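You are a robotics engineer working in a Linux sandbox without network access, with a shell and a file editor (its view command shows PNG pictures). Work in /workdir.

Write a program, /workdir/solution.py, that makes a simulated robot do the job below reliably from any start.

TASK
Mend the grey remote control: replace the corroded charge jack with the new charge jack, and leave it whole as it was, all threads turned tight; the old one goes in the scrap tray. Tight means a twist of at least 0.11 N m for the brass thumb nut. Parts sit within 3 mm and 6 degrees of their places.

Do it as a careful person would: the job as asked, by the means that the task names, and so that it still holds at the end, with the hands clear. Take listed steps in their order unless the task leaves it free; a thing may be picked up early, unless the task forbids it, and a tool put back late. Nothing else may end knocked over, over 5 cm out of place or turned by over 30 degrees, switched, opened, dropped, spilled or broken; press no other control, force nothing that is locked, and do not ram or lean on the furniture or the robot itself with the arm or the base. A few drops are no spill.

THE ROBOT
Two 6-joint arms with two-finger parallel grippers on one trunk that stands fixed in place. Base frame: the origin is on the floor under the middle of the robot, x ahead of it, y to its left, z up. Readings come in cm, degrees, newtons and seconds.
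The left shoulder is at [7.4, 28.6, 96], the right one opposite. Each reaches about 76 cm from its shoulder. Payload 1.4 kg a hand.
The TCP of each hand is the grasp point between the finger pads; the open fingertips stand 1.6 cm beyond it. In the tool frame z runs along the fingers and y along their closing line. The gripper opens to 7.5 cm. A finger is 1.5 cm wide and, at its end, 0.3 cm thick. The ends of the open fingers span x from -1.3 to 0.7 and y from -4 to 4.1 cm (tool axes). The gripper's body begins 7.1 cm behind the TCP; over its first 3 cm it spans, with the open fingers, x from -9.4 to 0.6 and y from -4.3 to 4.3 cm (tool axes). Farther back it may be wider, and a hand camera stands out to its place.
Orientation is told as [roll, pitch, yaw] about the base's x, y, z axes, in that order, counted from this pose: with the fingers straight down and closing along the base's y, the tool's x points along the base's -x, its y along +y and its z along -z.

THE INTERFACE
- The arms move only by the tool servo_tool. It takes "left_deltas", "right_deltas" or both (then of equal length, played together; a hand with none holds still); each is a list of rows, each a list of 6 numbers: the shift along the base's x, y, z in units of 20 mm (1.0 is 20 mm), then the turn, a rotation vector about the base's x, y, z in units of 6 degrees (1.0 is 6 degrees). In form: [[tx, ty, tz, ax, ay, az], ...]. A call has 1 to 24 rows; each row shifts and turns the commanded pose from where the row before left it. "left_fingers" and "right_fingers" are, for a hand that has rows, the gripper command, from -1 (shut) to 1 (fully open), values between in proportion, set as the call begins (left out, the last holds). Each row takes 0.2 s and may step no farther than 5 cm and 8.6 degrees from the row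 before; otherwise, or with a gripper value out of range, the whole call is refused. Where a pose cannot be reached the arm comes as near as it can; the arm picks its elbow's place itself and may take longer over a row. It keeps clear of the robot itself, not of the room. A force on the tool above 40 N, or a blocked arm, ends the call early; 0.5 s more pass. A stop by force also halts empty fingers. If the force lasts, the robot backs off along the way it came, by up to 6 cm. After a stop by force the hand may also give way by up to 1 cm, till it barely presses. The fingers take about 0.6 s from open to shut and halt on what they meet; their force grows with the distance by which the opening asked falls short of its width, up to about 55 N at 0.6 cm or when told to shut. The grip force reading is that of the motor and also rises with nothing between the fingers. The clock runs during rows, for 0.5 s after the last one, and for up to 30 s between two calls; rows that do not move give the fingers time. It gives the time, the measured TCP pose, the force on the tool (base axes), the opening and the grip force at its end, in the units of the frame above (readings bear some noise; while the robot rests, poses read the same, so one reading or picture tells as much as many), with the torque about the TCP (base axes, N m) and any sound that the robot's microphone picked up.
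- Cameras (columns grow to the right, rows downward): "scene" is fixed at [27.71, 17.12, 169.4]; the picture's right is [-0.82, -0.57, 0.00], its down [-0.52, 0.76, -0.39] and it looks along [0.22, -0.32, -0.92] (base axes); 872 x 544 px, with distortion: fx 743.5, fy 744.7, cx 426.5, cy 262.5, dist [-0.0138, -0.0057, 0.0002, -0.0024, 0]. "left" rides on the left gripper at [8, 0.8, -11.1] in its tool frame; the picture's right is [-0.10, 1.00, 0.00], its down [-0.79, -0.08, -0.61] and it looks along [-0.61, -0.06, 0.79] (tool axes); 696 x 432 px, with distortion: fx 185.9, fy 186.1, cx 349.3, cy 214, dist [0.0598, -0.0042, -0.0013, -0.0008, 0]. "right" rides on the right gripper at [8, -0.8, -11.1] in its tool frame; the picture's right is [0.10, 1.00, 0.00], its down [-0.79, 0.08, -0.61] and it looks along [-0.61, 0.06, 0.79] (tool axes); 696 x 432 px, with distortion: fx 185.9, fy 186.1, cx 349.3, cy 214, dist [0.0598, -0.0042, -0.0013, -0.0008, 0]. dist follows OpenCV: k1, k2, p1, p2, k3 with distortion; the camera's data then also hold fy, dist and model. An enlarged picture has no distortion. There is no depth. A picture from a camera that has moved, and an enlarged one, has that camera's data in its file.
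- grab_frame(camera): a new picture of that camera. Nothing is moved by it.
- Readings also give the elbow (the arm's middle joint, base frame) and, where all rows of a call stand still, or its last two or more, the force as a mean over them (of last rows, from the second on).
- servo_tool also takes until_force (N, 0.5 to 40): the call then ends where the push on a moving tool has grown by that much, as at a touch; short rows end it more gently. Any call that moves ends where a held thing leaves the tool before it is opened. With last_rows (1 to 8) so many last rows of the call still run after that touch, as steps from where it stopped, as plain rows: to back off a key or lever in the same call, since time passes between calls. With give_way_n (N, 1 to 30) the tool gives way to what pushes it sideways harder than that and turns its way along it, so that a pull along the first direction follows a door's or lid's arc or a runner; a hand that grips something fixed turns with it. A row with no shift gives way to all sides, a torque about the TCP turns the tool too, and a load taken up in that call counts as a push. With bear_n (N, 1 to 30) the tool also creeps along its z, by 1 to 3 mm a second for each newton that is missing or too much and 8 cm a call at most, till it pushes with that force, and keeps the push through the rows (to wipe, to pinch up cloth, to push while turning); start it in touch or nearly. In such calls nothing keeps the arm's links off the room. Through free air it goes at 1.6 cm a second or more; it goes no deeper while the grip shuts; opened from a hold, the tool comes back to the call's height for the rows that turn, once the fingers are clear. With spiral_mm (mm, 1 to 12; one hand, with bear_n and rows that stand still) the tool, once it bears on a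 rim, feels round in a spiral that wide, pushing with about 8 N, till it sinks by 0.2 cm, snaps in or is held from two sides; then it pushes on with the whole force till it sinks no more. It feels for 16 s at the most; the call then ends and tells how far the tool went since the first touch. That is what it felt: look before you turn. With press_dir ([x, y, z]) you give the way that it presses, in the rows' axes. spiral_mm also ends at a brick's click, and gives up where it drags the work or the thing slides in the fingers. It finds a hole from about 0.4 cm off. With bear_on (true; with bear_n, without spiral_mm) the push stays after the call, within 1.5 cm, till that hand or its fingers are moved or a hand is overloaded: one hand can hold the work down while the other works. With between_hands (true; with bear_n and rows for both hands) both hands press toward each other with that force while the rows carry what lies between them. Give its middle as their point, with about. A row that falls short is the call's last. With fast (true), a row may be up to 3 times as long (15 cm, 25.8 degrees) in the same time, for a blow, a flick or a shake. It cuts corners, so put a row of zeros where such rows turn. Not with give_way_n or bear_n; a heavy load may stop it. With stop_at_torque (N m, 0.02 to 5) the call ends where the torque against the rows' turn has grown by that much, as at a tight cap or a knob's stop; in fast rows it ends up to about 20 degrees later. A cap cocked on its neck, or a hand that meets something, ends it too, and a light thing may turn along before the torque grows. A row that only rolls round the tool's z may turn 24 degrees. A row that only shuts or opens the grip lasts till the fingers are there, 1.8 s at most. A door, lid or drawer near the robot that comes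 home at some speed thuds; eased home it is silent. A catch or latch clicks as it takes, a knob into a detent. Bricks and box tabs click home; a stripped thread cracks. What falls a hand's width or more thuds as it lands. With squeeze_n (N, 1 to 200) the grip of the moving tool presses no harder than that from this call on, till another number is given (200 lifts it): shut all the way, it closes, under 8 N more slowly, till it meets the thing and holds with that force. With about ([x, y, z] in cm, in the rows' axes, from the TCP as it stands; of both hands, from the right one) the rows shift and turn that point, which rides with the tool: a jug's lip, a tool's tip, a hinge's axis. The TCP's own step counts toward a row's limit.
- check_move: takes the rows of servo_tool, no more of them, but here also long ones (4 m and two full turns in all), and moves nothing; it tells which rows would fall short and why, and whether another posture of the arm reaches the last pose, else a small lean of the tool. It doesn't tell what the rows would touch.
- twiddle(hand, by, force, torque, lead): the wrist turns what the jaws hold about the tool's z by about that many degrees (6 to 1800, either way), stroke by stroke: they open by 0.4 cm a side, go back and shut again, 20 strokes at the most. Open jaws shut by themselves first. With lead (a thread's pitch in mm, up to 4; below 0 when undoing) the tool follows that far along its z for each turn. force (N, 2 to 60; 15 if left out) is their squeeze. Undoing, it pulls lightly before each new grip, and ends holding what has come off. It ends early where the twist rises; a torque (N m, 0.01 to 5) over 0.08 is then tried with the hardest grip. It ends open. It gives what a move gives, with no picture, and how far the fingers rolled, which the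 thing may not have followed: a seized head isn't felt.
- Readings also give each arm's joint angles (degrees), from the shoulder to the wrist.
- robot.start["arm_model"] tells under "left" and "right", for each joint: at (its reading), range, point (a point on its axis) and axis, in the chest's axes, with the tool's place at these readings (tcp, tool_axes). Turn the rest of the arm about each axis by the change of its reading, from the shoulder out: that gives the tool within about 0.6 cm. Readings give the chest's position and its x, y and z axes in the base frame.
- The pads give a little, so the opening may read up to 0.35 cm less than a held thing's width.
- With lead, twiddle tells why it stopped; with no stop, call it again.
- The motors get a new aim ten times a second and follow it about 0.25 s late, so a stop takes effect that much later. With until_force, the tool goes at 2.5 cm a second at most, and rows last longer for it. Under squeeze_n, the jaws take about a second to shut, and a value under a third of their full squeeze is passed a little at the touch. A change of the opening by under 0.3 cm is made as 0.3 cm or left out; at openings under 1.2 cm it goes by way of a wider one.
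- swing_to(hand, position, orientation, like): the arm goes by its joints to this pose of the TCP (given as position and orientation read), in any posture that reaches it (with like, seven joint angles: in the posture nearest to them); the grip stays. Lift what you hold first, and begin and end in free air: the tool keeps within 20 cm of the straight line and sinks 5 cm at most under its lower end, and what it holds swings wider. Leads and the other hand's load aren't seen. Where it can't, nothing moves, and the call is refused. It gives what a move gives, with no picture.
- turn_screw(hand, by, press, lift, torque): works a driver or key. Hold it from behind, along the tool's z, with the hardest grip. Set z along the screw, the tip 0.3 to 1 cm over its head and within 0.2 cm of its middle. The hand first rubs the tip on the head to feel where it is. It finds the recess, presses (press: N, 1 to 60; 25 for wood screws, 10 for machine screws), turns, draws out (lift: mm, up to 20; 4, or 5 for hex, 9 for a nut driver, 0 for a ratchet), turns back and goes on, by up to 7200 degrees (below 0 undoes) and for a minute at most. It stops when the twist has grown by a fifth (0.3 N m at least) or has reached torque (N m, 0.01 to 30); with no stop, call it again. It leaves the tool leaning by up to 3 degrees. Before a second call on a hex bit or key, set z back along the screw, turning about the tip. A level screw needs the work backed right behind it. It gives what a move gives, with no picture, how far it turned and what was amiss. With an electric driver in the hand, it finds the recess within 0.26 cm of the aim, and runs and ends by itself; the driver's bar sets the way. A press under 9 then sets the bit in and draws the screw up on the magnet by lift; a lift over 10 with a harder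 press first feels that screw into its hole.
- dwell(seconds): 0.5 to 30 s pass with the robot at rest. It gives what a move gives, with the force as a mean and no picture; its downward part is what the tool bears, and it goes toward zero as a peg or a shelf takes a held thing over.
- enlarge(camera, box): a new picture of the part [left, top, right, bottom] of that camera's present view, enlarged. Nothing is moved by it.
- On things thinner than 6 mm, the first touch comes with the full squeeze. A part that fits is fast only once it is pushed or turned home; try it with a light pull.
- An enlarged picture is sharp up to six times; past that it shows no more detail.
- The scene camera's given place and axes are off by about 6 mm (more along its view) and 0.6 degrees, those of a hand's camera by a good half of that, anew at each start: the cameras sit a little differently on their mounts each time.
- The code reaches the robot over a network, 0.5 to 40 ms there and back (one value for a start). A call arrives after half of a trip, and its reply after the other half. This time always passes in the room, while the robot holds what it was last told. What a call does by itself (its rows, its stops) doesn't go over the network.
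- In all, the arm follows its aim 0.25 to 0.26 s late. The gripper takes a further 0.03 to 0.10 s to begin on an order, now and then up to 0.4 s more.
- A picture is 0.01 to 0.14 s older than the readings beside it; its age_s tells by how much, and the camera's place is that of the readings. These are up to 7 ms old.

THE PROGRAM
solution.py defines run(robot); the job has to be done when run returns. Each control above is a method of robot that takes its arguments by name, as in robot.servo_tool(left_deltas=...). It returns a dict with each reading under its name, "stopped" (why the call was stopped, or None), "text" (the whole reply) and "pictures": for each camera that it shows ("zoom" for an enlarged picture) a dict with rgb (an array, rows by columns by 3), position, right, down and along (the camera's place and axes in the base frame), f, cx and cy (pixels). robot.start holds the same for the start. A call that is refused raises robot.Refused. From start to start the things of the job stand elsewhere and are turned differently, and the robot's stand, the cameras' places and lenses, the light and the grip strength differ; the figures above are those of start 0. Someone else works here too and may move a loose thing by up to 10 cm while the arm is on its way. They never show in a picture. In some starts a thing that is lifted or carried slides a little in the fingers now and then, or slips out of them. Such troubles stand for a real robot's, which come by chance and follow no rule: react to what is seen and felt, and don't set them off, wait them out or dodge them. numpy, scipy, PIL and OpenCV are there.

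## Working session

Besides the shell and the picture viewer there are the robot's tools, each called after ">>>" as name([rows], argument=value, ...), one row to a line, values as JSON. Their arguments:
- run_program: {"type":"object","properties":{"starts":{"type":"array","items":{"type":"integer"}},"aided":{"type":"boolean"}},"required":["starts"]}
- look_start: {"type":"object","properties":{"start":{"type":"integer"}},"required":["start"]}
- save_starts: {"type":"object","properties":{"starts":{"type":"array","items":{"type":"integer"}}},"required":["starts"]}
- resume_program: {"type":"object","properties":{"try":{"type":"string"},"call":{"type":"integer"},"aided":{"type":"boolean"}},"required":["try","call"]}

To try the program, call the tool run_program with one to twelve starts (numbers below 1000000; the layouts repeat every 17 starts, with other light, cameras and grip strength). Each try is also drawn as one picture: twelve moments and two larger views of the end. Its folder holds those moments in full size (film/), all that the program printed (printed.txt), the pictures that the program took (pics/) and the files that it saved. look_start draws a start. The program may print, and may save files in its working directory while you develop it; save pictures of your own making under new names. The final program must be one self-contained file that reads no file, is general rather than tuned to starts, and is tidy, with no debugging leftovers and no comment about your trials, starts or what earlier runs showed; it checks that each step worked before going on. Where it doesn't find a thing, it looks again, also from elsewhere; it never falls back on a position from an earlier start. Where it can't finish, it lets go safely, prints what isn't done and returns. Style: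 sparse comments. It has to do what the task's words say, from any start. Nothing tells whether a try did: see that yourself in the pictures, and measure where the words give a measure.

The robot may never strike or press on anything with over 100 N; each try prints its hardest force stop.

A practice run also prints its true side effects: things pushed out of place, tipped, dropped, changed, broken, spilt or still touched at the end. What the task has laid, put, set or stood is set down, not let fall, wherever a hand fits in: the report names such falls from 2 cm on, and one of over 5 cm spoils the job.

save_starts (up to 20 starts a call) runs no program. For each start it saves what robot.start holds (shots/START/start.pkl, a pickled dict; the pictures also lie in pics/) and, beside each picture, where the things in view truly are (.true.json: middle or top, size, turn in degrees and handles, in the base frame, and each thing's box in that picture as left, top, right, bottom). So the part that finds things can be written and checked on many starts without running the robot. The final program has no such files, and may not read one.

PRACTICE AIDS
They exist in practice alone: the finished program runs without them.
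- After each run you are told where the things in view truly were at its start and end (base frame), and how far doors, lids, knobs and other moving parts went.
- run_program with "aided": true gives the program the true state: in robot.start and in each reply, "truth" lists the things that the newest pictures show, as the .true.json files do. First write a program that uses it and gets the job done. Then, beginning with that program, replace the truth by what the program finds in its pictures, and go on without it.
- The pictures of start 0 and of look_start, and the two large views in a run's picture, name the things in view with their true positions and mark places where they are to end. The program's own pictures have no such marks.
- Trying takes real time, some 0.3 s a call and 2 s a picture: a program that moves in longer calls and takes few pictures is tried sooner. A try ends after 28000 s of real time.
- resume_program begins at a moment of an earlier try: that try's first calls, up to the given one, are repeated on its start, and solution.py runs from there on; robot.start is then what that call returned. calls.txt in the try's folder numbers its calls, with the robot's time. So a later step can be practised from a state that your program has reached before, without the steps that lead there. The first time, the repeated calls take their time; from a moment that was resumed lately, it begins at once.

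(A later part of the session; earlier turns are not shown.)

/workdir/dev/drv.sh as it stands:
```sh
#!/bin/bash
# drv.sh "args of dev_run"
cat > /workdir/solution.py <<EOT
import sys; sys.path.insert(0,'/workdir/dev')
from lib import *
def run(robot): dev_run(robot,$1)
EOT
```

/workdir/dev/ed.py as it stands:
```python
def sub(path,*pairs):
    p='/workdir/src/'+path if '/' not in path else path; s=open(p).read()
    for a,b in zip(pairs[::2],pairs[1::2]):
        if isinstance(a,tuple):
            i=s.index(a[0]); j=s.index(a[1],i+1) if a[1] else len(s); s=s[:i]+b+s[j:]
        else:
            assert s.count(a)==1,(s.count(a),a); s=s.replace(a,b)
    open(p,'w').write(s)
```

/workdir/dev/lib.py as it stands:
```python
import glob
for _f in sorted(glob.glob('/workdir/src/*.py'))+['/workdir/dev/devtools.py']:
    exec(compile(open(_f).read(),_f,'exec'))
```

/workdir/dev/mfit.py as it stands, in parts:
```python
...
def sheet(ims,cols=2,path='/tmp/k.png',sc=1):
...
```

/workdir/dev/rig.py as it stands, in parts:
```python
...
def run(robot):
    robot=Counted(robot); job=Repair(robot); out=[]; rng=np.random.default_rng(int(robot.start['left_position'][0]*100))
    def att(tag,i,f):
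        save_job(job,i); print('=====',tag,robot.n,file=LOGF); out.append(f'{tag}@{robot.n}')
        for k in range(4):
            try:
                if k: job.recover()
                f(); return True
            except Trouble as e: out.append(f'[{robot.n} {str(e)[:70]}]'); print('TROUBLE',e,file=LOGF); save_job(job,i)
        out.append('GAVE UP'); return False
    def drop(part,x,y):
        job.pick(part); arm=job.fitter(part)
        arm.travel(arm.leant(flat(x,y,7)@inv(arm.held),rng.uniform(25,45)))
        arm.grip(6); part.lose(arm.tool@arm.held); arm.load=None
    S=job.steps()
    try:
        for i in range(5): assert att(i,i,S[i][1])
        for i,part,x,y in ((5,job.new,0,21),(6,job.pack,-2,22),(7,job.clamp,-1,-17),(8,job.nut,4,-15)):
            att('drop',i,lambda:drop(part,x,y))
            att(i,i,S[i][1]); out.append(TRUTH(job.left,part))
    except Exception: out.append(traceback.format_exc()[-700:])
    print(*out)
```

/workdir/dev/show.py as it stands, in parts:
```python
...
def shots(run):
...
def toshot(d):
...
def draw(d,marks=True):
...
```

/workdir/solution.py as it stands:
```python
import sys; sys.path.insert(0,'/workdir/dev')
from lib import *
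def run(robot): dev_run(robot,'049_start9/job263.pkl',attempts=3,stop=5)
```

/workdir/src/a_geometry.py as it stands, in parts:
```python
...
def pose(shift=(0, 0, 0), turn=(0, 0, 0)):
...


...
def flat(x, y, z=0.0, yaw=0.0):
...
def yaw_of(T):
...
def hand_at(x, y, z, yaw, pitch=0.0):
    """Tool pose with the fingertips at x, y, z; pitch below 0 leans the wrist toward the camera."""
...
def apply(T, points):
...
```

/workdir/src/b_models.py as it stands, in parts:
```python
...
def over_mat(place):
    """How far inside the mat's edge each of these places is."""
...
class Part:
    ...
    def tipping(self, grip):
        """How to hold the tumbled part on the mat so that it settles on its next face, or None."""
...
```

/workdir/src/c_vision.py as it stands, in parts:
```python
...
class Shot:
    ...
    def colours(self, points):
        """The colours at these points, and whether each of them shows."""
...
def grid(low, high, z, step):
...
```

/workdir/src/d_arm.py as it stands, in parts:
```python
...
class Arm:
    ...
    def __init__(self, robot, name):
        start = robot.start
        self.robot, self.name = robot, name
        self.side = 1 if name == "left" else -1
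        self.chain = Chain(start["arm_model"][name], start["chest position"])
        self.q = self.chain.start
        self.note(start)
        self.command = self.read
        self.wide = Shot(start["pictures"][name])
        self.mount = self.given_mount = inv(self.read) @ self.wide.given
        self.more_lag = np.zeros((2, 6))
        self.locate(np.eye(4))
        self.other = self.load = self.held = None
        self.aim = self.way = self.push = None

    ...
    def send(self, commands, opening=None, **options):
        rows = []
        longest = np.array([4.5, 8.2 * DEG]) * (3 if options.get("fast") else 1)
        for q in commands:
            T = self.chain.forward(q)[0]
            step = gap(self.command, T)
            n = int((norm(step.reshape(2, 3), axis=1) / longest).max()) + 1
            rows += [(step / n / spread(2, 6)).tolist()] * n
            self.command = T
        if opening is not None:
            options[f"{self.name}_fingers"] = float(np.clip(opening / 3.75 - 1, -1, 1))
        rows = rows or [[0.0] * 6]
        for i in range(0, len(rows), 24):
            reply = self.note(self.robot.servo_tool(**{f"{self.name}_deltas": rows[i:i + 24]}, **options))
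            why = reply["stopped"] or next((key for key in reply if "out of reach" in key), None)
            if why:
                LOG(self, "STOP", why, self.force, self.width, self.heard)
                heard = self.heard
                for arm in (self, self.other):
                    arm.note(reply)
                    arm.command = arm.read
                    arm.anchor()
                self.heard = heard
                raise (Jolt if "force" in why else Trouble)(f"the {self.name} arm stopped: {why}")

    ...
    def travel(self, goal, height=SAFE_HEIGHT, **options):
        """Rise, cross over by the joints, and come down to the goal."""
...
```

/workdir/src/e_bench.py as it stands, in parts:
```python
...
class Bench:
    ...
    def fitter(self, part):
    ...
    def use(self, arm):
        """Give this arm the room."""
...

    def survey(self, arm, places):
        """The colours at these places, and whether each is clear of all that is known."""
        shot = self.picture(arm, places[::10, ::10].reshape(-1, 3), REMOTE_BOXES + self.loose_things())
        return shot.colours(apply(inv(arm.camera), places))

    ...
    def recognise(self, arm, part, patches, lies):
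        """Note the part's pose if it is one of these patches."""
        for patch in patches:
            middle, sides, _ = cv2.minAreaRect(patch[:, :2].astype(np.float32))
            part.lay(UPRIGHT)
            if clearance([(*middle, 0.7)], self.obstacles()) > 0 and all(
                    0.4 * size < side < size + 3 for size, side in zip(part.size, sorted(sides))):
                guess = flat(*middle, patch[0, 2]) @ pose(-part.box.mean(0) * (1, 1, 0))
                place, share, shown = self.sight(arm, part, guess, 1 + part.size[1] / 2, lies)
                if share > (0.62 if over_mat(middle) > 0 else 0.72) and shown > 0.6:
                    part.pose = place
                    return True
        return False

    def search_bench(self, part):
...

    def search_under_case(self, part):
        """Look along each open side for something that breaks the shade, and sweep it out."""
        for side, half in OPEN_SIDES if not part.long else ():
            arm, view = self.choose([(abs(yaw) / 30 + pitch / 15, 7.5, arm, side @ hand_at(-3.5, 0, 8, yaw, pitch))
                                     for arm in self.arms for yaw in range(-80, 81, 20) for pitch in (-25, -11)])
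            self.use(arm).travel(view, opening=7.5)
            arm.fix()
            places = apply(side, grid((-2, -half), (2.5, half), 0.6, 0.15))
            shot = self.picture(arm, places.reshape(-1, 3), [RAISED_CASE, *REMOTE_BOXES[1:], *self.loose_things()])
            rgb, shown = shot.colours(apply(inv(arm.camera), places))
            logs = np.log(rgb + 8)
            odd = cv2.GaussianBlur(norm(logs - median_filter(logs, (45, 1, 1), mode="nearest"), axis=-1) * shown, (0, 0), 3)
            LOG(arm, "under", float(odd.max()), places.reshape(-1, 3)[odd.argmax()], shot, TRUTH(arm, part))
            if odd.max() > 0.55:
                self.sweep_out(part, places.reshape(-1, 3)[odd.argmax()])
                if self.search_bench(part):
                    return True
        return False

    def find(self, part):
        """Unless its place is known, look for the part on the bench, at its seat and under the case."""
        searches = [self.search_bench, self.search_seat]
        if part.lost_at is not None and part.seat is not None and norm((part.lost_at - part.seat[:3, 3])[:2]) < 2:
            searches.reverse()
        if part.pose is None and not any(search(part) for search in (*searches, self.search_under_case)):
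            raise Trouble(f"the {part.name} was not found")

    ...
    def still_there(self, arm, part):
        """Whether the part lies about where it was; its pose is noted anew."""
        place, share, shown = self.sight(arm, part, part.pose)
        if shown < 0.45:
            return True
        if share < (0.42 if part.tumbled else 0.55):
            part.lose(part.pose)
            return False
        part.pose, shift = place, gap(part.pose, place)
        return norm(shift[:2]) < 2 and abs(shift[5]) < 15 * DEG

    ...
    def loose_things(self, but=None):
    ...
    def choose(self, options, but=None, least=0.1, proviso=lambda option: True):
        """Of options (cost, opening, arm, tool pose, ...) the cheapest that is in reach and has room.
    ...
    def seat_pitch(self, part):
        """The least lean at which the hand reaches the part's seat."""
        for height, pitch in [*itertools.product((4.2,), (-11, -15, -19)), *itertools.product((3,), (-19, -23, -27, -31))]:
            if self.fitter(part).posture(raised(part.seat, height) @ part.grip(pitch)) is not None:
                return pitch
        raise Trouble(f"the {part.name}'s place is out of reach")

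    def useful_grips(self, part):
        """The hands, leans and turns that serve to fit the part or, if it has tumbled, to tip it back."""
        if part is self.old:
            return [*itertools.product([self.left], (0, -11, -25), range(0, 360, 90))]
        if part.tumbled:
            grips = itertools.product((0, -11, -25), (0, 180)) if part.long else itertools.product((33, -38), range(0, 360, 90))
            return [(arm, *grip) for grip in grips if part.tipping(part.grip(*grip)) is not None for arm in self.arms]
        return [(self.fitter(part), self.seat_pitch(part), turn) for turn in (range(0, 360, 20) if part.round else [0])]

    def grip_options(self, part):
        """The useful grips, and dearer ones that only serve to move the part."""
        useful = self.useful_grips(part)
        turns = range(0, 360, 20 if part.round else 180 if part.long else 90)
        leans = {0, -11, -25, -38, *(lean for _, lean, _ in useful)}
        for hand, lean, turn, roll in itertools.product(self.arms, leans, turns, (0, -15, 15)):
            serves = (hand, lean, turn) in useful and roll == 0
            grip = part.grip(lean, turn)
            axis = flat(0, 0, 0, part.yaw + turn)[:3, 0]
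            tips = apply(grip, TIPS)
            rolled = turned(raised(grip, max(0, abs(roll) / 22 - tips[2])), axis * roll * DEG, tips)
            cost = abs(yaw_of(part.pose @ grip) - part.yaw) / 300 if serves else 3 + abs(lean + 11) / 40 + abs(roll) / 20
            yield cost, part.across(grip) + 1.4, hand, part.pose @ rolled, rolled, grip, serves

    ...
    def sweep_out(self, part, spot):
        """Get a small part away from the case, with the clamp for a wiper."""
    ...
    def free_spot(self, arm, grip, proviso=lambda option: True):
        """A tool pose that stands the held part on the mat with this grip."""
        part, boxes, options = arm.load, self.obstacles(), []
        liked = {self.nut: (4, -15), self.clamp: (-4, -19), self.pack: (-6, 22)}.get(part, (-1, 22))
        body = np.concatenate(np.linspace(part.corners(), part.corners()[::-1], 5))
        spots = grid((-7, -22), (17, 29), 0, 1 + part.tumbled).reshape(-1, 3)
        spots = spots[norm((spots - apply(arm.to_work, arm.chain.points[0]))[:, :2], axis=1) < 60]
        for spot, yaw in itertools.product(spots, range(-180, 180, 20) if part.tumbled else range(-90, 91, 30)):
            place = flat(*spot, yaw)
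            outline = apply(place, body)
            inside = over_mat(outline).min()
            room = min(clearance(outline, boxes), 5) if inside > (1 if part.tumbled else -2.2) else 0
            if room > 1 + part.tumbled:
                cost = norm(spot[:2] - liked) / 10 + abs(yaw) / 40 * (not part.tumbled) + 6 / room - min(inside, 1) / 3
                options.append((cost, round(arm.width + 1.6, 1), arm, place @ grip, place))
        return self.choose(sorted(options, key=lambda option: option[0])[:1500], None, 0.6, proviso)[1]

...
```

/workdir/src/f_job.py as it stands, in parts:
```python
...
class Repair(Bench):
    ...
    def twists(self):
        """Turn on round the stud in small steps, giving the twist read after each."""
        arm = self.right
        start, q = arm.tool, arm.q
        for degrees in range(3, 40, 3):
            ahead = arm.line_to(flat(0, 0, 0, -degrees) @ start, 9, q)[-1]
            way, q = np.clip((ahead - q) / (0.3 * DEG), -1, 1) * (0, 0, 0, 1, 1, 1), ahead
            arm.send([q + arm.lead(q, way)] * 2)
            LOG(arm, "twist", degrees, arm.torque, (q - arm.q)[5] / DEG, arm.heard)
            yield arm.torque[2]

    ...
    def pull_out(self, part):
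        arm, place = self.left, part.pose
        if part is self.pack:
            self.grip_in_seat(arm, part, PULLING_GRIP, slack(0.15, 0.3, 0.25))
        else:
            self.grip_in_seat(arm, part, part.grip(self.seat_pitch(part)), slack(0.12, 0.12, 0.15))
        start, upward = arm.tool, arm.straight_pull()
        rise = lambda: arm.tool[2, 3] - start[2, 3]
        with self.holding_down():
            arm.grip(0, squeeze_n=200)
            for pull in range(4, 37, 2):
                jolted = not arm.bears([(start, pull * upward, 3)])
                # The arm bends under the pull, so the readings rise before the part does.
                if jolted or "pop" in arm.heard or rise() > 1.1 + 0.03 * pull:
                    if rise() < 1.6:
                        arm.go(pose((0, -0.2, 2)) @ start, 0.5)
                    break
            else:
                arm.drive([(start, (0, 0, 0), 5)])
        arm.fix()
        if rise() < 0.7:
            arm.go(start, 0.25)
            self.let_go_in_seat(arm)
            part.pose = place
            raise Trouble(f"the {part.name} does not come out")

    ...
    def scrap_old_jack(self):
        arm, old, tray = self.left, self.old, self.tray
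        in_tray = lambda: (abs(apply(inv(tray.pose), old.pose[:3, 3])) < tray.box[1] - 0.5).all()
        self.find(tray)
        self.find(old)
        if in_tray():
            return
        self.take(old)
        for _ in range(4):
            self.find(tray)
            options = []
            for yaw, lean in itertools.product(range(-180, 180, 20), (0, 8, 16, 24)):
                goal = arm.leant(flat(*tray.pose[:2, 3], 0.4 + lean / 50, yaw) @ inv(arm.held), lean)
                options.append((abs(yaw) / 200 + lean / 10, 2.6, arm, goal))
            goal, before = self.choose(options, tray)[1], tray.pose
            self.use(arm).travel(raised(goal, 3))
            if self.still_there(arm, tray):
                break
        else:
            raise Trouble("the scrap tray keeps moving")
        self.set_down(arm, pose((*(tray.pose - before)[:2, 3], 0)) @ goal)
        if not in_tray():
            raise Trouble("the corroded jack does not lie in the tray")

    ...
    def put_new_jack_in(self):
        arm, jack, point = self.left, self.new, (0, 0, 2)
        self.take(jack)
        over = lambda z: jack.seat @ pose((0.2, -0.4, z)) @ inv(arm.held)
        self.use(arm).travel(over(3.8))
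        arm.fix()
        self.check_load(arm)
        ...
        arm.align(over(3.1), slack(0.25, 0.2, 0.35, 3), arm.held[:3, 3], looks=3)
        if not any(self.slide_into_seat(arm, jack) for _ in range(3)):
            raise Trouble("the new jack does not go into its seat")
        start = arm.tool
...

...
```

```bash
cd /workdir && grep -v "anchor\|nudge\|([0-9]*, -\?90)\|(-\?90, 0)" runs/061_start9/log.txt | cut -c1-150 | tail -75
```

```text
===== 5 fit the new jack 264
269 l travel [-0.07 0.01 -0.13 0.00 0.09 -0.19] 
270 l fix [-0.06 0.16 -0.01 -0.27 -0.00 0.04] 0.88 396
274 l travel [-0.04 0.01 0.10 -0.05 -0.19 -0.05] 
275 l fix [-0.03 0.08 0.10 -0.03 -0.12 -0.16] 0.82 345
279 l travel [-0.00 -0.04 -0.02 -0.08 0.17 -0.32] 
280 l fix [0.12 -0.04 -0.07 0.19 0.12 0.12] 0.89 371
283 l sight new jack [2.52 32.85 -1.18 -0.05 -0.10 -89.87] 0.29 1.00  T(-2.00 2.17 0.00 y2 t0) (0, 0) -32.00
285 l travel [0.18 -0.10 -0.13 1.34 5.93 0.05] 
286 l fix [-0.12 0.07 -0.10 -0.17 0.03 0.03] 0.87 261
288 l sight new jack [-5.45 -21.87 -0.58 0.04 -0.04 90.59] 0.21 1.00  T(-2.00 2.17 0.00 y2 t0) (0, 0) -44.00
290 l sight new jack [21.83 -28.47 -0.90 -0.06 0.03 -133.59] 0.31 0.67  T(-2.00 2.17 0.00 y2 t0) (0, 0) -19.00
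292 l travel [-0.03 0.04 0.17 0.20 -0.05 0.07] 
293 l fix [0.11 -0.11 -0.02 0.06 -0.04 -0.01] 0.91 368
296 l sight new jack [10.05 -30.58 -0.67 0.01 -0.07 -178.30] 0.21 1.00  T(-2.00 2.17 0.00 y2 t0) (0, 0) -44.00
298 l travel [0.51 -0.13 0.03 1.99 11.62 -0.02] 
299 l fix [-0.19 0.08 0.12 -0.06 -0.13 -0.07] 0.78 212
303 l travel [0.01 -0.06 -0.07 -0.16 0.11 -0.14] 
305 r travel [-0.01 0.07 -0.07 0.21 0.08 0.02] 
306 r moving [0.01 -0.06 0.06 0.06 0.09 0.03]
308 r fix [-0.15 -0.13 0.03 0.39 -0.19 -0.13] 0.78 353
310 r sight new jack [19.04 -24.45 -0.06 0.01 0.03 136.02] 0.08 0.96  T(-2.00 2.17 0.00 y2 t0) (0, 0) -61.00
313 r travel [0.10 0.02 0.15 0.03 -0.21 0.15] 
314 r fix [-0.07 -0.08 -0.02 -0.01 -0.09 0.08] 0.77 311
318 r travel [-0.07 0.04 -0.15 -0.05 0.28 0.11] 
319 r fix [0.04 0.12 -0.06 -0.26 0.13 -0.07] 0.80 328
321 r sight new jack [-2.15 31.29 0.19 -0.02 0.01 90.00] 0.17 1.00  T(-2.00 2.17 0.00 y2 t0) (0, 0) -50.00
321 l choose 0.00 2.14 [-1.75 32.36 2.21 -0.05 -38.02 -90.21]
323 r travel [-0.04 -0.05 -0.18 0.16 0.02 -0.18] 
326 l travel [0.14 0.03 0.07 0.15 -0.40 -0.08] 
TROUBLE the new jack has moved
TROUBLE no hand has room there
334 l travel [-0.09 0.14 -0.04 0.24 0.19 0.18] 
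335 l fix [0.16 -0.11 -0.06 -0.04 0.11 0.13] 0.89 403
339 l travel [-0.00 -0.01 0.05 -0.15 -0.10 0.00] 
340 l fix [0.03 0.08 0.09 -0.05 -0.03 -0.14] 0.83 349
344 l travel [-0.05 -0.06 0.00 -0.02 0.05 -0.06] 
345 l fix [-0.01 -0.01 -0.08 0.20 0.11 0.04] 0.89 372
348 l sight new jack [2.50 32.83 -1.13 -0.05 -0.04 -89.74] 0.28 1.00  T(-2.00 2.17 0.00 y2 t0) (0, 0) -34.00
350 l travel [0.13 -0.03 0.09 1.32 5.71 0.01] 
351 l fix [-0.00 0.11 -0.04 -0.19 -0.04 -0.03] 0.88 268
353 l sight new jack [-4.74 -21.86 -0.65 0.02 0.02 40.33] 0.14 1.00  T(-2.00 2.17 0.00 y2 t0) (0, 0) -54.00
355 l sight new jack [19.19 -29.60 -1.26 0.02 0.04 149.98] 0.33 0.54  T(-2.00 2.17 0.00 y2 t0) (0, 0) -14.00
356 l sight new jack [-5.49 -23.93 -1.85 -0.03 0.13 43.75] 0.24 1.00  T(-2.00 2.17 0.00 y2 t0) (0, 0) -40.00
357 l sight new jack [19.10 -28.63 -1.01 -0.08 0.01 140.05] 0.28 0.61  T(-2.00 2.17 0.00 y2 t0) (0, 0) -20.00
359 l travel [0.15 -0.05 -0.09 -0.08 -0.11 -0.15] 
360 l fix [-0.03 -0.15 -0.05 0.07 -0.02 0.07] 0.91 367
364 l travel [0.32 -0.05 0.11 2.07 11.99 0.39] 
365 l fix [-0.11 0.06 0.13 -0.03 -0.12 -0.11] 0.77 211
369 l travel [0.04 -0.00 -0.07 0.02 0.06 -0.05] 
371 r travel [-0.07 0.06 0.03 0.09 0.04 0.03] 
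372 r fix [0.04 -0.06 0.06 0.28 -0.05 -0.04] 0.80 362
374 r sight new jack [19.36 -24.10 -0.05 -0.00 -0.00 134.02] 0.07 0.75  T(-2.00 2.17 0.00 y2 t0) (0, 0) -49.00
377 r travel [0.02 0.02 0.08 -0.06 -0.21 0.06] 
378 r moving [0.01 0.05 -0.07 -0.09 -0.10 -0.02]
380 r fix [-0.03 -0.01 -0.02 -0.05 -0.03 -0.02] 0.76 309
384 r travel [0.08 -0.00 0.01 -0.00 0.07 0.13] 
385 r fix [-0.00 0.11 -0.04 -0.15 -0.03 -0.03] 0.79 326
387 r sight new jack [-2.21 31.31 0.18 -0.06 0.02 89.10] 0.21 1.00  T(-2.00 2.17 0.00 y2 t0) (0, 0) -44.00
387 l choose 0.00 2.20 [-1.82 32.37 2.21 -0.08 -38.02 -90.37]
389 r travel [0.02 -0.12 -0.05 -0.16 0.29 -0.33] 
392 l travel [0.11 -0.00 0.07 0.07 -0.08 0.07] 
TROUBLE the new jack has moved
```

```bash
cd /workdir && grep "^321\|^327" runs/061_start9/log.txt | cut -c1-150; python dev/show.py 061 "n in (321,327)" 2 0.9
```

```text
321 r sight new jack [-2.15 31.29 0.19 -0.02 0.01 90.00] 0.17 1.00  T(-2.00 2.17 0.00 y2 t0) (0, 0) -50.00
321 r sight new jack [-1.57 31.75 0.01 -0.03 -0.01 -10.76] 0.33 1.00  T(-2.00 2.17 -0.05 y2 t0) (0, 90) -30.00
321 r sight new jack [-1.55 31.83 0.01 0.03 0.02 169.18] 0.33 1.00  T(-2.00 2.17 -0.05 y2 t0) (0, -90) -30.00
321 r sight new jack [-1.75 31.50 0.01 0.02 -0.04 179.76] 0.68 1.00  T(-2.00 2.17 -0.40 y2 t0) (90, 0) 6.00
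321 r sight new jack [-1.75 31.50 0.01 -0.02 0.04 -0.30] 0.68 1.00 T(-2.00 2.17 -0.40 y2 t0) (-90, 0) 6.00
321 l choose 0.00 2.14 [-1.75 32.36 2.21 -0.05 -38.02 -90.21]
327 l sight new jack [-1.68 28.14 0.04 0.01 -0.01 171.23] 0.43 1.00 T(-2.00 2.17 -0.40 y2 t0) (90, 0) -8.00
2 [321, 327]
```

View /tmp/k.png

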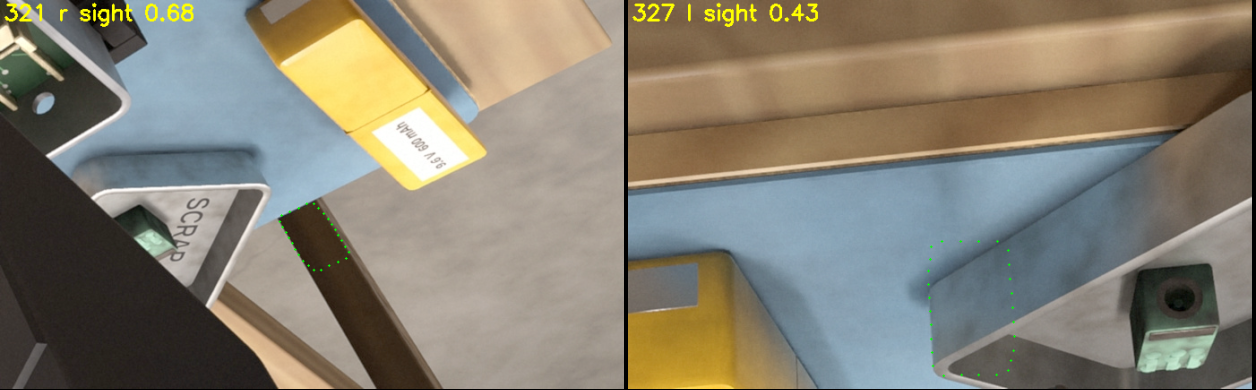

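```bash
cd /workdir && python - <<'E'
import sys; sys.path.insert(0,'dev')
from ed import sub
sub('e_bench.py','(0.42 if part.tumbled else 0.55)','(0.5 if part.tumbled else 0.55)',
'''                if share > (0.62 if over_mat(middle) > 0 else 0.72) and shown > 0.6:
''','''                plain = min(over_mat(middle), over_mat(place[:3, 3])) > 0.5 and norm((place - arm.camera)[:3, 3]) < 38
                if share > (0.62 if plain or part.long else 0.78) and shown > 0.6:
''')
E
dev/drv.sh "'049_start9/job263.pkl',attempts=3,stop=5"
```

```text
(no output)
```

>>> resume_program(try="049_start9", call=263, aided=true)

```text
start 9: the program ran to its end; ended at 735 s after 206 calls; force stops 0; side effects: none; picture: runs/062_start9/film.png
truly, at the start (base frame, cm): yellow battery pack middle [41.9, 8.0, 81.5], turned -90.0 degrees; red pack clamp middle [41.9, 1.7, 82.4], turned -90.0 degrees; new charge jack middle [36.9, 10.7, 75.9], turned -84.0 degrees; brass thumb nut middle [41.9, -0.4, 83.2], turned -90.0 degrees; scrap tray top [44.9, 26.5, 75.6], turned 45.0 degrees; grey remote control middle [47.9, 3.8, 79.4], turned -90.0 degrees; scrap tray middle [44.9, 26.5, 76.1], turned 45.0 degrees; repair board middle [47.5, 1.8, 76.2], turned -90.0 degrees
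truly, at the end (base frame, cm): yellow battery pack middle [34.8, 23.7, 76.6], turned -89.0 degrees; red pack clamp middle [37.9, -20.1, 76.1], turned -89.0 degrees; new charge jack middle [41.9, 12.0, 79.2], turned -90.0 degrees; brass thumb nut middle [45.6, -15.6, 75.9], turned -67.0 degrees; corroded charge jack middle [44.7, 25.8, 76.3], turned -90.0 degrees; scrap tray top [44.9, 26.6, 75.6], turned 45.0 degrees; grey remote control middle [47.9, 3.9, 79.4], turned -90.0 degrees; repair board middle [47.5, 1.9, 76.2], turned -90.0 degrees; scrap tray middle [44.9, 26.6, 76.1], turned 45.0 degrees; repair leaflet middle [76.9, -0.5, 87.3], turned -87.0 degrees; orange t-shirt middle [65.8, -42.6, 77.7], its own corners (two of the hem, then the upper outer ends) [[67.8, -48.1, 74.3], [64.1, -42.7, 74.1], [67.5, -33.3, 74.1], [70.7, -40.5, 74.1]], the middle of its top edge [67.5, -38.7, 79.3], 17% lying open; red tape gun middle [67.3, 40.9, 76.9], turned 2.0 degrees; blue lead middle [62.6, -59.5, 74.3]
truly, parts that move: brown carton right bottom flap turns from 90 (shut) to 0 (open) degrees: -0 at the start, -0 to -0 on the way, -0 at the end; brown carton right wall turns from 90 (shut) to 0 (open) degrees: 2 at the start, 2 to 2 on the way, 2 at the end; brown carton back bottom flap turns from 90 (shut) to 0 (open) degrees: 0 at the start, 0 to 0 on the way, 0 at the end
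5@264 real 289s
```

```bash
cd /workdir && grep -A200 " under " runs/062_start9/log.txt | grep -v "anchor\|nudge\|([0-9]*, -\?90)\|(-\?90, 0)"  | cut -c1-190 | head -70
```

```text
356 l under 0.65 [-1.80 3.05 0.60] T(-2.00 2.17 0.00 y2 t0)
356 r choose 2.67 2.84 [-4.13 -13.24 1.89 -0.00 -10.93 89.59]
359 l travel [-0.12 -0.07 0.02 -0.32 0.33 0.16] 
362 r travel [0.33 -0.03 0.31 0.12 -0.53 -0.27] 
363 r sight pack clamp [-4.24 -19.32 -0.06 -0.40 -0.04 -0.67] 0.91 1.00 T(-4.10 -19.33 0.02 y-0 t0) (0, 0) 125.00
364 r go [0.18 0.00 0.12 0.18 -0.67 -0.15] 
365 r sight pack clamp [-4.20 -19.40 -0.06 -0.66 0.16 -0.78] 0.92 1.00 T(-4.10 -19.33 0.02 y-0 t0) (0, 0) 127.00
366 r go [0.10 -0.05 0.14 0.02 -0.47 -0.05] 
371 r sight pack clamp [-4.20 -19.36 -0.07 -0.49 0.26 -0.78] 0.90 1.00 T(-4.10 -19.33 0.02 y-0 t0) (0, 0) 121.00
372 r grip 1.71 31.50 
373 r go [-0.22 -0.10 -0.08 -0.10 0.10 0.02] 
374 r load [0.02 -0.01 0.01 0.06 -0.13 0.67] 0.97 119 [-3.95 -19.27 1.48 -0.26 0.30 -1.36] T(-3.94 -19.23 1.62 y-1 t0)
377 r travel [0.08 0.06 0.10 -0.02 -0.38 0.06] 
378 r go [0.12 0.01 0.17 0.41 -0.32 -0.03] 
379 r sweep [-6.74 7.61 0.35 0.00 0.00 70.00] [-6.87 7.59 0.16 0.16 0.49 70.03] T(-6.73 7.35 0.02 y70 t1) T(-2.00 2.17 0.00 y2 t0)
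380 r go [0.03 -0.07 0.03 0.05 0.13 -0.10] 
381 r moving [0.00 -0.06 -0.05 0.11 0.17 -0.04]
383 r sweep [-2.04 5.90 0.35 0.00 0.00 70.00] [-2.06 5.98 0.33 -0.13 0.00 70.10] T(-1.93 5.85 0.22 y70 t1) T(-2.00 2.17 0.00 y2 t0)
384 r go [0.02 0.01 -0.08 -0.03 -0.00 -0.31] 
385 r sweep [-2.26 4.02 0.35 0.00 0.00 55.00] [-2.26 4.03 0.43 0.02 -0.03 55.31] T(-2.16 3.90 0.33 y56 t0) T(-2.50 1.37 0.00 y-5 t0)
386 r go [0.06 0.00 -0.08 0.02 0.00 -0.31] 
387 r moving [0.07 0.03 -0.01 0.02 0.08 0.05]
389 r sweep [-2.95 2.25 0.35 0.00 0.00 40.00] [-2.99 2.26 0.43 -0.02 0.01 40.31] T(-2.82 2.09 0.33 y41 t0) T(-3.80 -0.23 0.00 y-17 t0)
390 r go [-0.04 -0.02 -0.05 -0.09 0.12 -0.05] 
391 r sweep [-4.09 0.72 0.35 0.00 0.00 25.00] [-4.03 0.75 0.40 0.03 -0.15 25.05] T(-3.91 0.57 0.33 y25 t0) T(-5.40 -1.43 0.00 y-30 t0)
392 r go [-0.08 0.06 -0.01 0.01 -0.02 0.12] 
392 r choose 1.17 4.86 [-4.01 -16.07 2.38 -0.07 -11.26 90.69]
395 r travel [0.23 0.11 0.24 0.24 -0.57 -0.01] 
396 r load [-0.15 -0.00 0.08 -0.03 -9.69 -0.20] 0.99 122 [-4.24 -21.74 1.19 9.46 0.65 0.23] T(-4.30 -21.93 1.62 y-0 t10)
398 r go [-0.07 -0.20 -0.42 -0.25 0.31 -0.02] 
400 r grip 2.83 0.00 
401 r go [-0.09 -0.12 -0.04 -0.00 0.00 -0.10] 
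402 r sight pack clamp [-3.97 -21.84 -0.08 -0.29 0.07 0.60] 0.97 1.00 T(-3.96 -21.93 0.02 y1 t0) (0, 0) 143.00
405 r travel [-0.09 -0.01 -0.08 0.06 0.06 -0.25] 
406 r fix [0.09 0.04 -0.08 -0.03 0.02 -0.06] 0.80 361
408 r sight new jack [19.78 -24.68 0.03 0.02 0.01 -49.89] 0.06 0.84  T(-5.50 -1.53 0.00 y-31 t0) (0, 0) -56.00
409 r sight new jack [-5.43 -1.33 -0.03 0.02 0.90 -30.47] 0.86 1.00  T(-5.50 -1.53 0.00 y-31 t0) (0, 0) 54.00
409 l choose 3.67 1.05 [-6.25 -0.85 2.21 0.02 -37.10 -30.48]
411 r travel [-0.17 0.03 -0.20 0.24 0.16 0.16] 
414 l travel [-0.03 0.10 0.01 0.03 -0.22 -0.15] 
415 l sight new jack [-5.33 -1.45 0.09 -0.19 0.92 -29.70] 0.74 0.42 T(-5.50 -1.53 0.00 y-31 t0) (0, 0) 16.00
416 l go [0.07 0.00 0.05 0.05 0.02 0.18] 
417 l sight new jack [-5.37 -1.47 0.12 0.05 0.92 -28.97] 1.00 0.20 T(-5.50 -1.53 0.00 y-31 t0) (0, 0) 15.00
418 l go [-0.01 -0.00 0.02 -0.07 -0.02 0.12] 
419 l sight new jack [-5.33 -1.49 0.10 0.01 0.92 -28.89] 1.00 0.20 T(-5.50 -1.53 0.00 y-31 t0) (0, 0) 15.00
420 l grip 2.10 31.90 
421 l go [-0.02 0.15 -0.05 0.11 0.17 0.10] 
422 l load [-0.07 0.04 0.04 0.18 -2.10 -0.24] 0.76 51 [-5.16 -1.61 1.67 -0.44 -1.38 -29.72] T(-5.40 -1.53 1.60 y-31 t0)
422 l choose 2.06 1.51 [-2.96 18.95 2.21 0.35 -35.84 -0.30]
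425 l travel [0.04 -0.22 0.10 -0.21 -0.05 -0.46] 
426 l load [-0.03 0.00 0.06 0.15 0.61 -0.13] 0.89 56 [-2.00 19.24 2.37 0.02 0.66 0.49] T(-2.10 19.17 2.60 y-0 t1)
427 l go [0.03 -0.13 -0.47 0.02 0.04 0.01] 
429 l grip 3.19 0.10 
430 l go [-0.12 0.03 -0.14 0.00 0.10 -0.00] 
431 l sight new jack [-2.21 19.17 -0.09 -0.13 0.18 0.02] 0.76 1.00 T(-2.10 19.07 0.00 y-1 t0) (0, 0) 40.00
431 l choose 0.00 1.19 [-2.20 19.32 2.20 -0.18 -11.13 -89.94]
434 l travel [-0.12 0.02 -0.16 0.01 0.46 0.09] 
435 l sight new jack [-2.04 19.19 0.02 -0.58 0.21 -0.99] 0.75 1.00 T(-2.10 19.07 0.00 y-1 t0) (0, 0) 38.00
436 l go [-0.09 -0.04 -0.04 -0.19 -0.02 0.01] 
437 l sight new jack [-2.05 19.20 0.06 -0.71 0.47 -1.20] 0.88 1.00 T(-2.10 19.07 0.00 y-1 t0) (0, 0) 58.00
438 l go [0.05 -0.01 0.03 0.15 -0.07 0.09] 
439 l sight new jack [-2.07 19.12 0.03 -0.83 0.63 -1.17] 0.91 1.00 T(-2.10 19.07 0.00 y-1 t0) (0, 0) 62.00
440 l grip 1.40 31.20 
441 l go [-0.01 -0.05 0.16 -0.11 -0.29 -0.13] 
442 l load [-0.17 0.01 0.22 -0.15 -1.44 0.13] 0.90 55 [-2.09 18.94 1.19 -2.16 0.65 -1.34] T(-2.20 19.07 1.40 y-1 t0)
444 l travel [-0.01 0.01 -0.12 0.42 -0.01 0.10] 
445 l fix [-0.01 0.03 0.03 -0.21 0.08 0.07] 0.76 251
446 l load [-0.02 -0.00 0.05 -0.15 0.46 0.13] 0.90 55 [0.17 11.81 7.21 -0.04 0.07 -0.17] T(0.10 11.77 7.20 y-0 t2)
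447 l go [-0.02 0.01 0.07 0.04 0.03 0.15] 
448 l fix [0.01 0.03 0.01 -0.01 0.02 -0.03] 0.74 237
```

```bash
cd /workdir && dev/drv.sh "'049_start5/job265.pkl',attempts=3,stop=5"
```

```text
(no output)
```

>>> resume_program(try="049_start5", call=265, aided=true)

```text
start 5: the program ran to its end; ended at 733 s after 208 calls; force stops 0; side effects: none; picture: runs/063_start5/film.png
truly, at the start (base frame, cm): yellow battery pack middle [46.9, -7.0, 81.5], turned -90.0 degrees; red pack clamp middle [46.9, -13.3, 82.4], turned -90.0 degrees; new charge jack middle [41.2, -3.4, 75.9], turned -146.0 degrees; brass thumb nut middle [46.9, -15.4, 83.2], turned -90.0 degrees; scrap tray top [54.9, 10.0, 75.6], turned -103.0 degrees; grey remote control middle [52.9, -11.2, 79.4], turned -90.0 degrees; repair board middle [52.5, -13.2, 76.2], turned -90.0 degrees; scrap tray middle [54.9, 10.0, 76.1], turned -103.0 degrees
truly, at the end (base frame, cm): yellow battery pack middle [40.0, 8.6, 76.6], turned -90.0 degrees; red pack clamp middle [42.6, -35.1, 76.1], turned -90.0 degrees; new charge jack middle [46.9, -3.1, 79.2], turned -90.0 degrees; brass thumb nut middle [50.9, -30.5, 75.9], turned 49.0 degrees; corroded charge jack middle [54.9, 10.1, 76.3], turned -90.0 degrees; scrap tray top [54.9, 10.0, 75.6], turned -103.0 degrees; grey remote control middle [52.9, -11.2, 79.4], turned -90.0 degrees; repair board middle [52.5, -13.2, 76.2], turned -90.0 degrees; scrap tray middle [54.9, 10.0, 76.1], turned -103.0 degrees; repair leaflet middle [84.3, -11.3, 87.3], turned -79.0 degrees; red tape gun middle [72.3, 25.9, 76.9], turned 2.0 degrees
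truly, parts that move: brown carton right bottom flap turns from 90 (shut) to 0 (open) degrees: -0 at the start, -0 to -0 on the way, -0 at the end; brown carton right wall turns from 90 (shut) to 0 (open) degrees: 2 at the start, 2 to 2 on the way, 2 at the end; brown carton back bottom flap turns from 90 (shut) to 0 (open) degrees: 0 at the start, 0 to 0 on the way, 0 at the end
5@266 real 291s
```

```bash
cd /workdir && grep -A200 " under " runs/063_start5/log.txt | grep "under\|sweep\|choose\|TROU\|STOP\|load"  | cut -c1-190 | head -30
cat > /tmp/odd.py <<'E'
import sys; sys.path.insert(0,'/workdir/dev')
from show import *
ims=[]
for r in sys.argv[1].split(','):
  for d in shots(r):
    if d['tag'] not in('under','low'): continue
    s=toshot(d); c=inv(s.view)[:3,3]
    side,half=min(OPEN_SIDES,key=lambda o:norm(apply(o[0],(-3.5,0,8))-d['tool'][:3,3]))
    places=apply(side,grid((-2,-half),(2.5,half),0.6,0.15))
    rgb,shown=s.colours(apply(s.view,places)); logs=np.log(rgb+8)
    res=norm(logs-median_filter(logs,(45,1,1),mode='nearest'),axis=-1)*shown
    o=[]
    for sg in (3,5):
        odd=cv2.GaussianBlur(np.minimum(res,1.2),(0,0),sg); o.append('%.2f %s'%(odd.max(),places.reshape(-1,3)[odd.argmax()][:2]))
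    print(r,d['n'],*o)
    g=lambda a:np.dstack([np.clip(a*200,0,255)]*3)
    t=np.hstack([255*(rgb[...,::-1]/255)**.5*(0.5+0.5*shown[...,None]),g(res),g(odd)]).astype(np.uint8)
    im=draw(d); ims.append(np.hstack([cv2.resize(im,(600,372)),cv2.resize(t,(360,372),interpolation=0)]))
sheet(ims[:8],2,sc=0.75)
E
python /tmp/odd.py 055,062,063
```

```text
353 l under 0.67 [-2.10 2.15 0.60] T(-2.30 2.57 0.00 y-54 t0)
353 r choose 2.47 1.70 [-4.02 -12.50 2.04 0.46 -11.12 -90.08]
368 r load [-0.11 0.02 0.14 -0.05 -0.39 -0.42] 0.98 97 [-3.73 -19.26 1.02 0.00 -0.48 0.69] T(-3.76 -19.13 1.42 y1 t0)
373 r sweep [-7.04 -2.41 0.35 0.00 0.00 110.00] [-7.14 -2.37 0.41 0.07 0.03 110.07] T(-7.13 -2.81 0.83 y110 t1) T(-2.30 2.57 0.00 y-54 t0)
375 r sweep [-2.34 -0.70 0.35 0.00 0.00 110.00] [-2.47 -0.77 0.23 0.27 0.03 109.97] T(-2.53 -1.11 0.62 y110 t1) T(-2.30 2.57 0.00 y-54 t0)
377 r sweep [-2.56 1.18 0.35 0.00 0.00 125.00] [-2.58 1.11 0.30 0.09 0.02 124.76] T(-2.58 0.57 0.63 y125 t1) T(-2.40 2.67 0.00 y-55 t1)
379 r sweep [-3.25 2.95 0.35 0.00 0.00 140.00] [-3.34 2.86 0.40 0.04 -0.25 139.90] T(-3.25 2.38 0.72 y140 t1) T(-3.60 4.47 0.00 y-40 t1)
381 r sweep [-4.39 4.48 0.35 0.00 0.00 155.00] [-4.41 4.40 0.29 -0.05 0.06 154.72] T(-4.18 3.86 0.63 y154 t1) T(-5.10 5.77 0.00 y-26 t1)
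382 r choose 1.17 3.59 [-4.02 -15.42 2.39 0.03 -10.62 -90.42]
387 r load [-0.06 0.01 0.08 0.15 -0.16 0.33] 0.98 89 [-4.01 -22.03 2.37 0.00 0.05 -0.33] T(-4.10 -21.83 2.83 y-0 t1)
399 l choose 3.67 1.08 [-6.22 6.48 2.08 -0.31 -37.63 -27.14]
415 l load [-0.08 0.04 0.11 0.04 -0.64 -0.03] 0.86 56 [-5.64 6.27 1.13 -0.50 0.33 -26.36] T(-5.70 6.17 1.10 y-27 t1)
415 l choose 1.16 2.19 [-1.92 21.96 2.23 0.07 -37.85 -0.04]
419 l load [0.01 0.01 -0.00 0.08 0.63 0.04] 0.89 54 [-0.93 22.12 2.44 -0.14 0.63 -0.07] T(-0.70 21.97 2.60 y-1 t1)
424 l choose 0.00 2.69 [-0.95 22.17 2.29 -0.06 -15.42 -90.30]
439 l load [-0.18 0.01 0.05 0.07 -0.54 -0.02] 0.95 57 [-1.27 22.08 0.86 -1.15 0.76 -0.62] T(-1.00 22.07 0.90 y-1 t1)
444 l load [-0.01 -0.00 0.04 0.01 0.55 0.03] 0.90 54 [0.33 11.78 7.10 -3.23 -5.29 0.22] T(0.30 11.67 7.00 y-0 t5)
055 269 0.88 [-2.4  2. ] 0.61 [-2.4   2.15]
055 273 0.73 [-1.35  2.9 ] 0.49 [-1.05  2.6 ]
055 276 0.88 [-0.3   2.45] 0.74 [-0.9  2.3]
062 356 0.56 [-1.8   3.05] 0.45 [-1.5   1.85]
063 353 0.64 [-2.1   2.15] 0.50 [-2.25  2.3 ]
```

View /tmp/k.png

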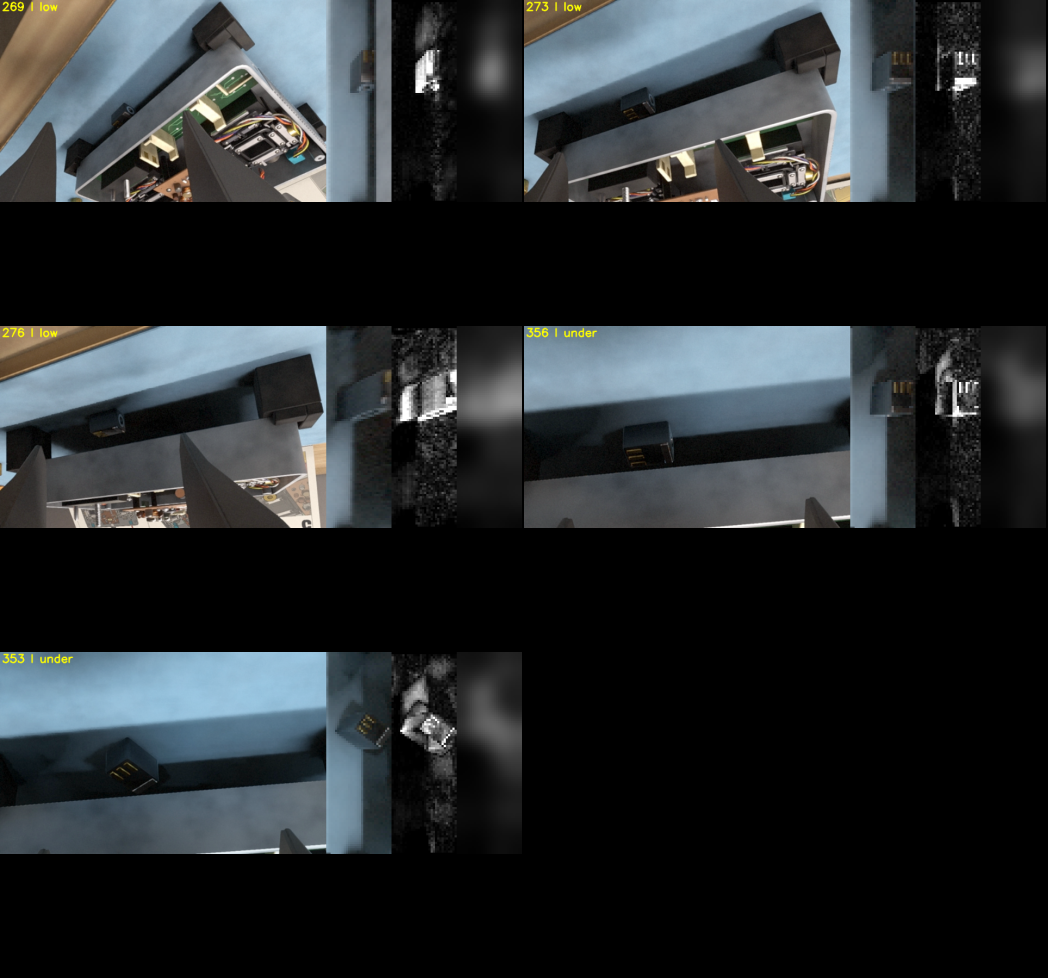

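```bash
cd /workdir && python - <<'E'
import sys; sys.path.insert(0,'dev')
from ed import sub
sub('e_bench.py',('''    def search_under_case''','''    def find(self'''),
'''    def peek_under(self, side, half):
        """Where something breaks the even shade along this side of the case, or None."""
        arm, view = self.choose([(abs(yaw) / 30 + pitch / 15, 7.5, arm, side @ hand_at(-3.5, 0, 8, yaw, pitch))
                                 for arm in self.arms for yaw in range(-80, 81, 20) for pitch in (-25, -11)])
        self.use(arm).travel(view, opening=7.5)
        arm.fix()
        places = apply(side, grid((-2, -half), (2.5, half), 0.6, 0.15))
        rgb, shown = self.survey(arm, places, [RAISED_CASE, *REMOTE_BOXES[1:]])
        logs = np.log(rgb + 8)
        odd = norm(logs - median_filter(logs, (45, 1, 1), mode="nearest"), axis=-1)
        odd = cv2.GaussianBlur(np.minimum(odd, 1.2) * shown, (0, 0), 5)
        LOG(arm, "under", float(odd.max()), places.reshape(-1, 3)[odd.argmax()])
        return places.reshape(-1, 3)[odd.argmax()] if odd.max() > 0.3 else None

    def search_under_case(self, part):
        for side in () if part.long else OPEN_SIDES:
            with contextlib.suppress(NoRoom):
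                spot = self.peek_under(*side)
                if spot is not None:
                    self.sweep_out(part, spot)
                    if self.search_bench(part):
                        return True
        return False

''',
'''    def survey(self, arm, places):''','''    def survey(self, arm, places, remote=REMOTE_BOXES):''',
'''places[::10, ::10].reshape(-1, 3), REMOTE_BOXES + self.loose_things())''','''places[::7, ::7].reshape(-1, 3), remote + self.loose_things())''',
'self.nut: (4, -15)','self.nut: (6, -18)',
('''        for hand, lean, turn, roll in itertools.product(self.arms''','''            axis = flat(0, 0, 0, part.yaw + turn)'''),
'''        shifts = (0, -2.5, 3.5) if part.long else (0,)
        for hand, lean, turn, roll, shift in itertools.product(self.arms, leans, turns, (0, -15, 15), shifts):
            serves = (hand, lean, turn) in useful and roll == shift == 0
            grip = pose((0, shift, 0)) @ part.grip(lean, turn)
''',
'''            cost = abs(yaw_of(part.pose @ grip) - part.yaw) / 300 if serves else 3 + abs(lean + 11) / 40 + abs(roll) / 20
''','''            detour = 3 + abs(lean + 11) / 40 + abs(roll) / 20 + abs(shift) / 2
            cost = abs(yaw_of(part.pose @ grip) - part.yaw) / 300 if serves else detour
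''')
E
grep -n "heard" src/*.py | grep -v LOG; grep -h "heard\|sound" runs/050_start201/calls.txt | head -3; head -5 runs/050_start201/calls.txt
```

```text
src/d_arm.py:80:        self.heard = str(reply.get("heard") or "")
src/d_arm.py:244:                heard = self.heard
src/d_arm.py:249:                self.heard = heard
src/f_job.py:201:                if jolted or "pop" in arm.heard or rise() > 1.1 + 0.03 * pull:
src/f_job.py:382:            if "snap" in arm.heard:
1 2.0 s swing_to
2 5.4 s servo_tool
3 6.1 s swing_to
4 10.5 s servo_tool
5 10.5 s grab_frame
```

```bash
cd /workdir && python - <<'E'
import sys; sys.path.insert(0,'dev')
from ed import sub
sub('e_bench.py','''        shifts = (0, -2.5, 3.5) if part.long else (0,)
''','''        shifts = [(0, 0, 0)] + {self.clamp: [(0, -2.5, 0), (0, 3.5, 0)], self.pack: [(0, 0, 0.7)]}.get(part, [])
''','roll == shift == 0','roll == 0 and not any(shift)','pose((0, shift, 0)) @ part.grip','pose(shift) @ part.grip','abs(shift) / 2','2 * any(shift)',
('''        for height, pitch in [*itertools.product((4.2,)''','''            if self.fitter(part).posture'''),
'''        for height, pitch in (4.2, -11), (4.2, -15), (4.2, -19), (3, -19), (3, -23), (3, -27), (3, -31):
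''',
('''            grips = itertools.product((0, -11, -25), (0, 180))''','''    def grip_options'''),
'''            leans, turns = ((0, -11, -25), (0, 180)) if part.long else ((33, -38), range(0, 360, 90))
            return [(arm, *grip) for grip in itertools.product(leans, turns)
                    if part.tipping(part.grip(*grip)) is not None for arm in self.arms]
        turns = range(0, 360, 20) if part.round else [0]
        return [*itertools.product([self.fitter(part)], [self.seat_pitch(part)], turns)]

''')
sub('d_arm.py','''        self.heard = str(reply.get("heard") or "")''','''        self.heard += str(reply.get("heard") or "")''',
'''        self.q = self.chain.start
''','''        self.q, self.heard = self.chain.start, ""
''','''                heard = self.heard
''','','''                self.heard = heard
''','')
sub('f_job.py','''            arm.grip(0, squeeze_n=200)
            for pull in''','''            arm.heard = ""
            arm.grip(0, squeeze_n=200)
            for pull in''','''        if not any(self.slide_into_seat''','''        arm.heard = ""
        if not any(self.slide_into_seat''','tries=5','tries=8')
E
sed -i 's/, self.heard)$/, self.heard[-12:])/; s/, arm.heard)$/, arm.heard[-12:])/' src/*.py
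python dev/build.py; awk 'length>120' solution.py; sed -i 's/(8,job.nut,4,-15)/(8,job.nut,6,-16)/; s/range(4):/range(6):/' dev/rig.py; cp dev/rig.py solution.py
```

```text
1760 lines; longest 123
                    yield 6 / (room + 1) + degrees / 100 + 0.5 / min(free, 1), 3.2, arm, self.clamp.pose @ grip, grip, path
```

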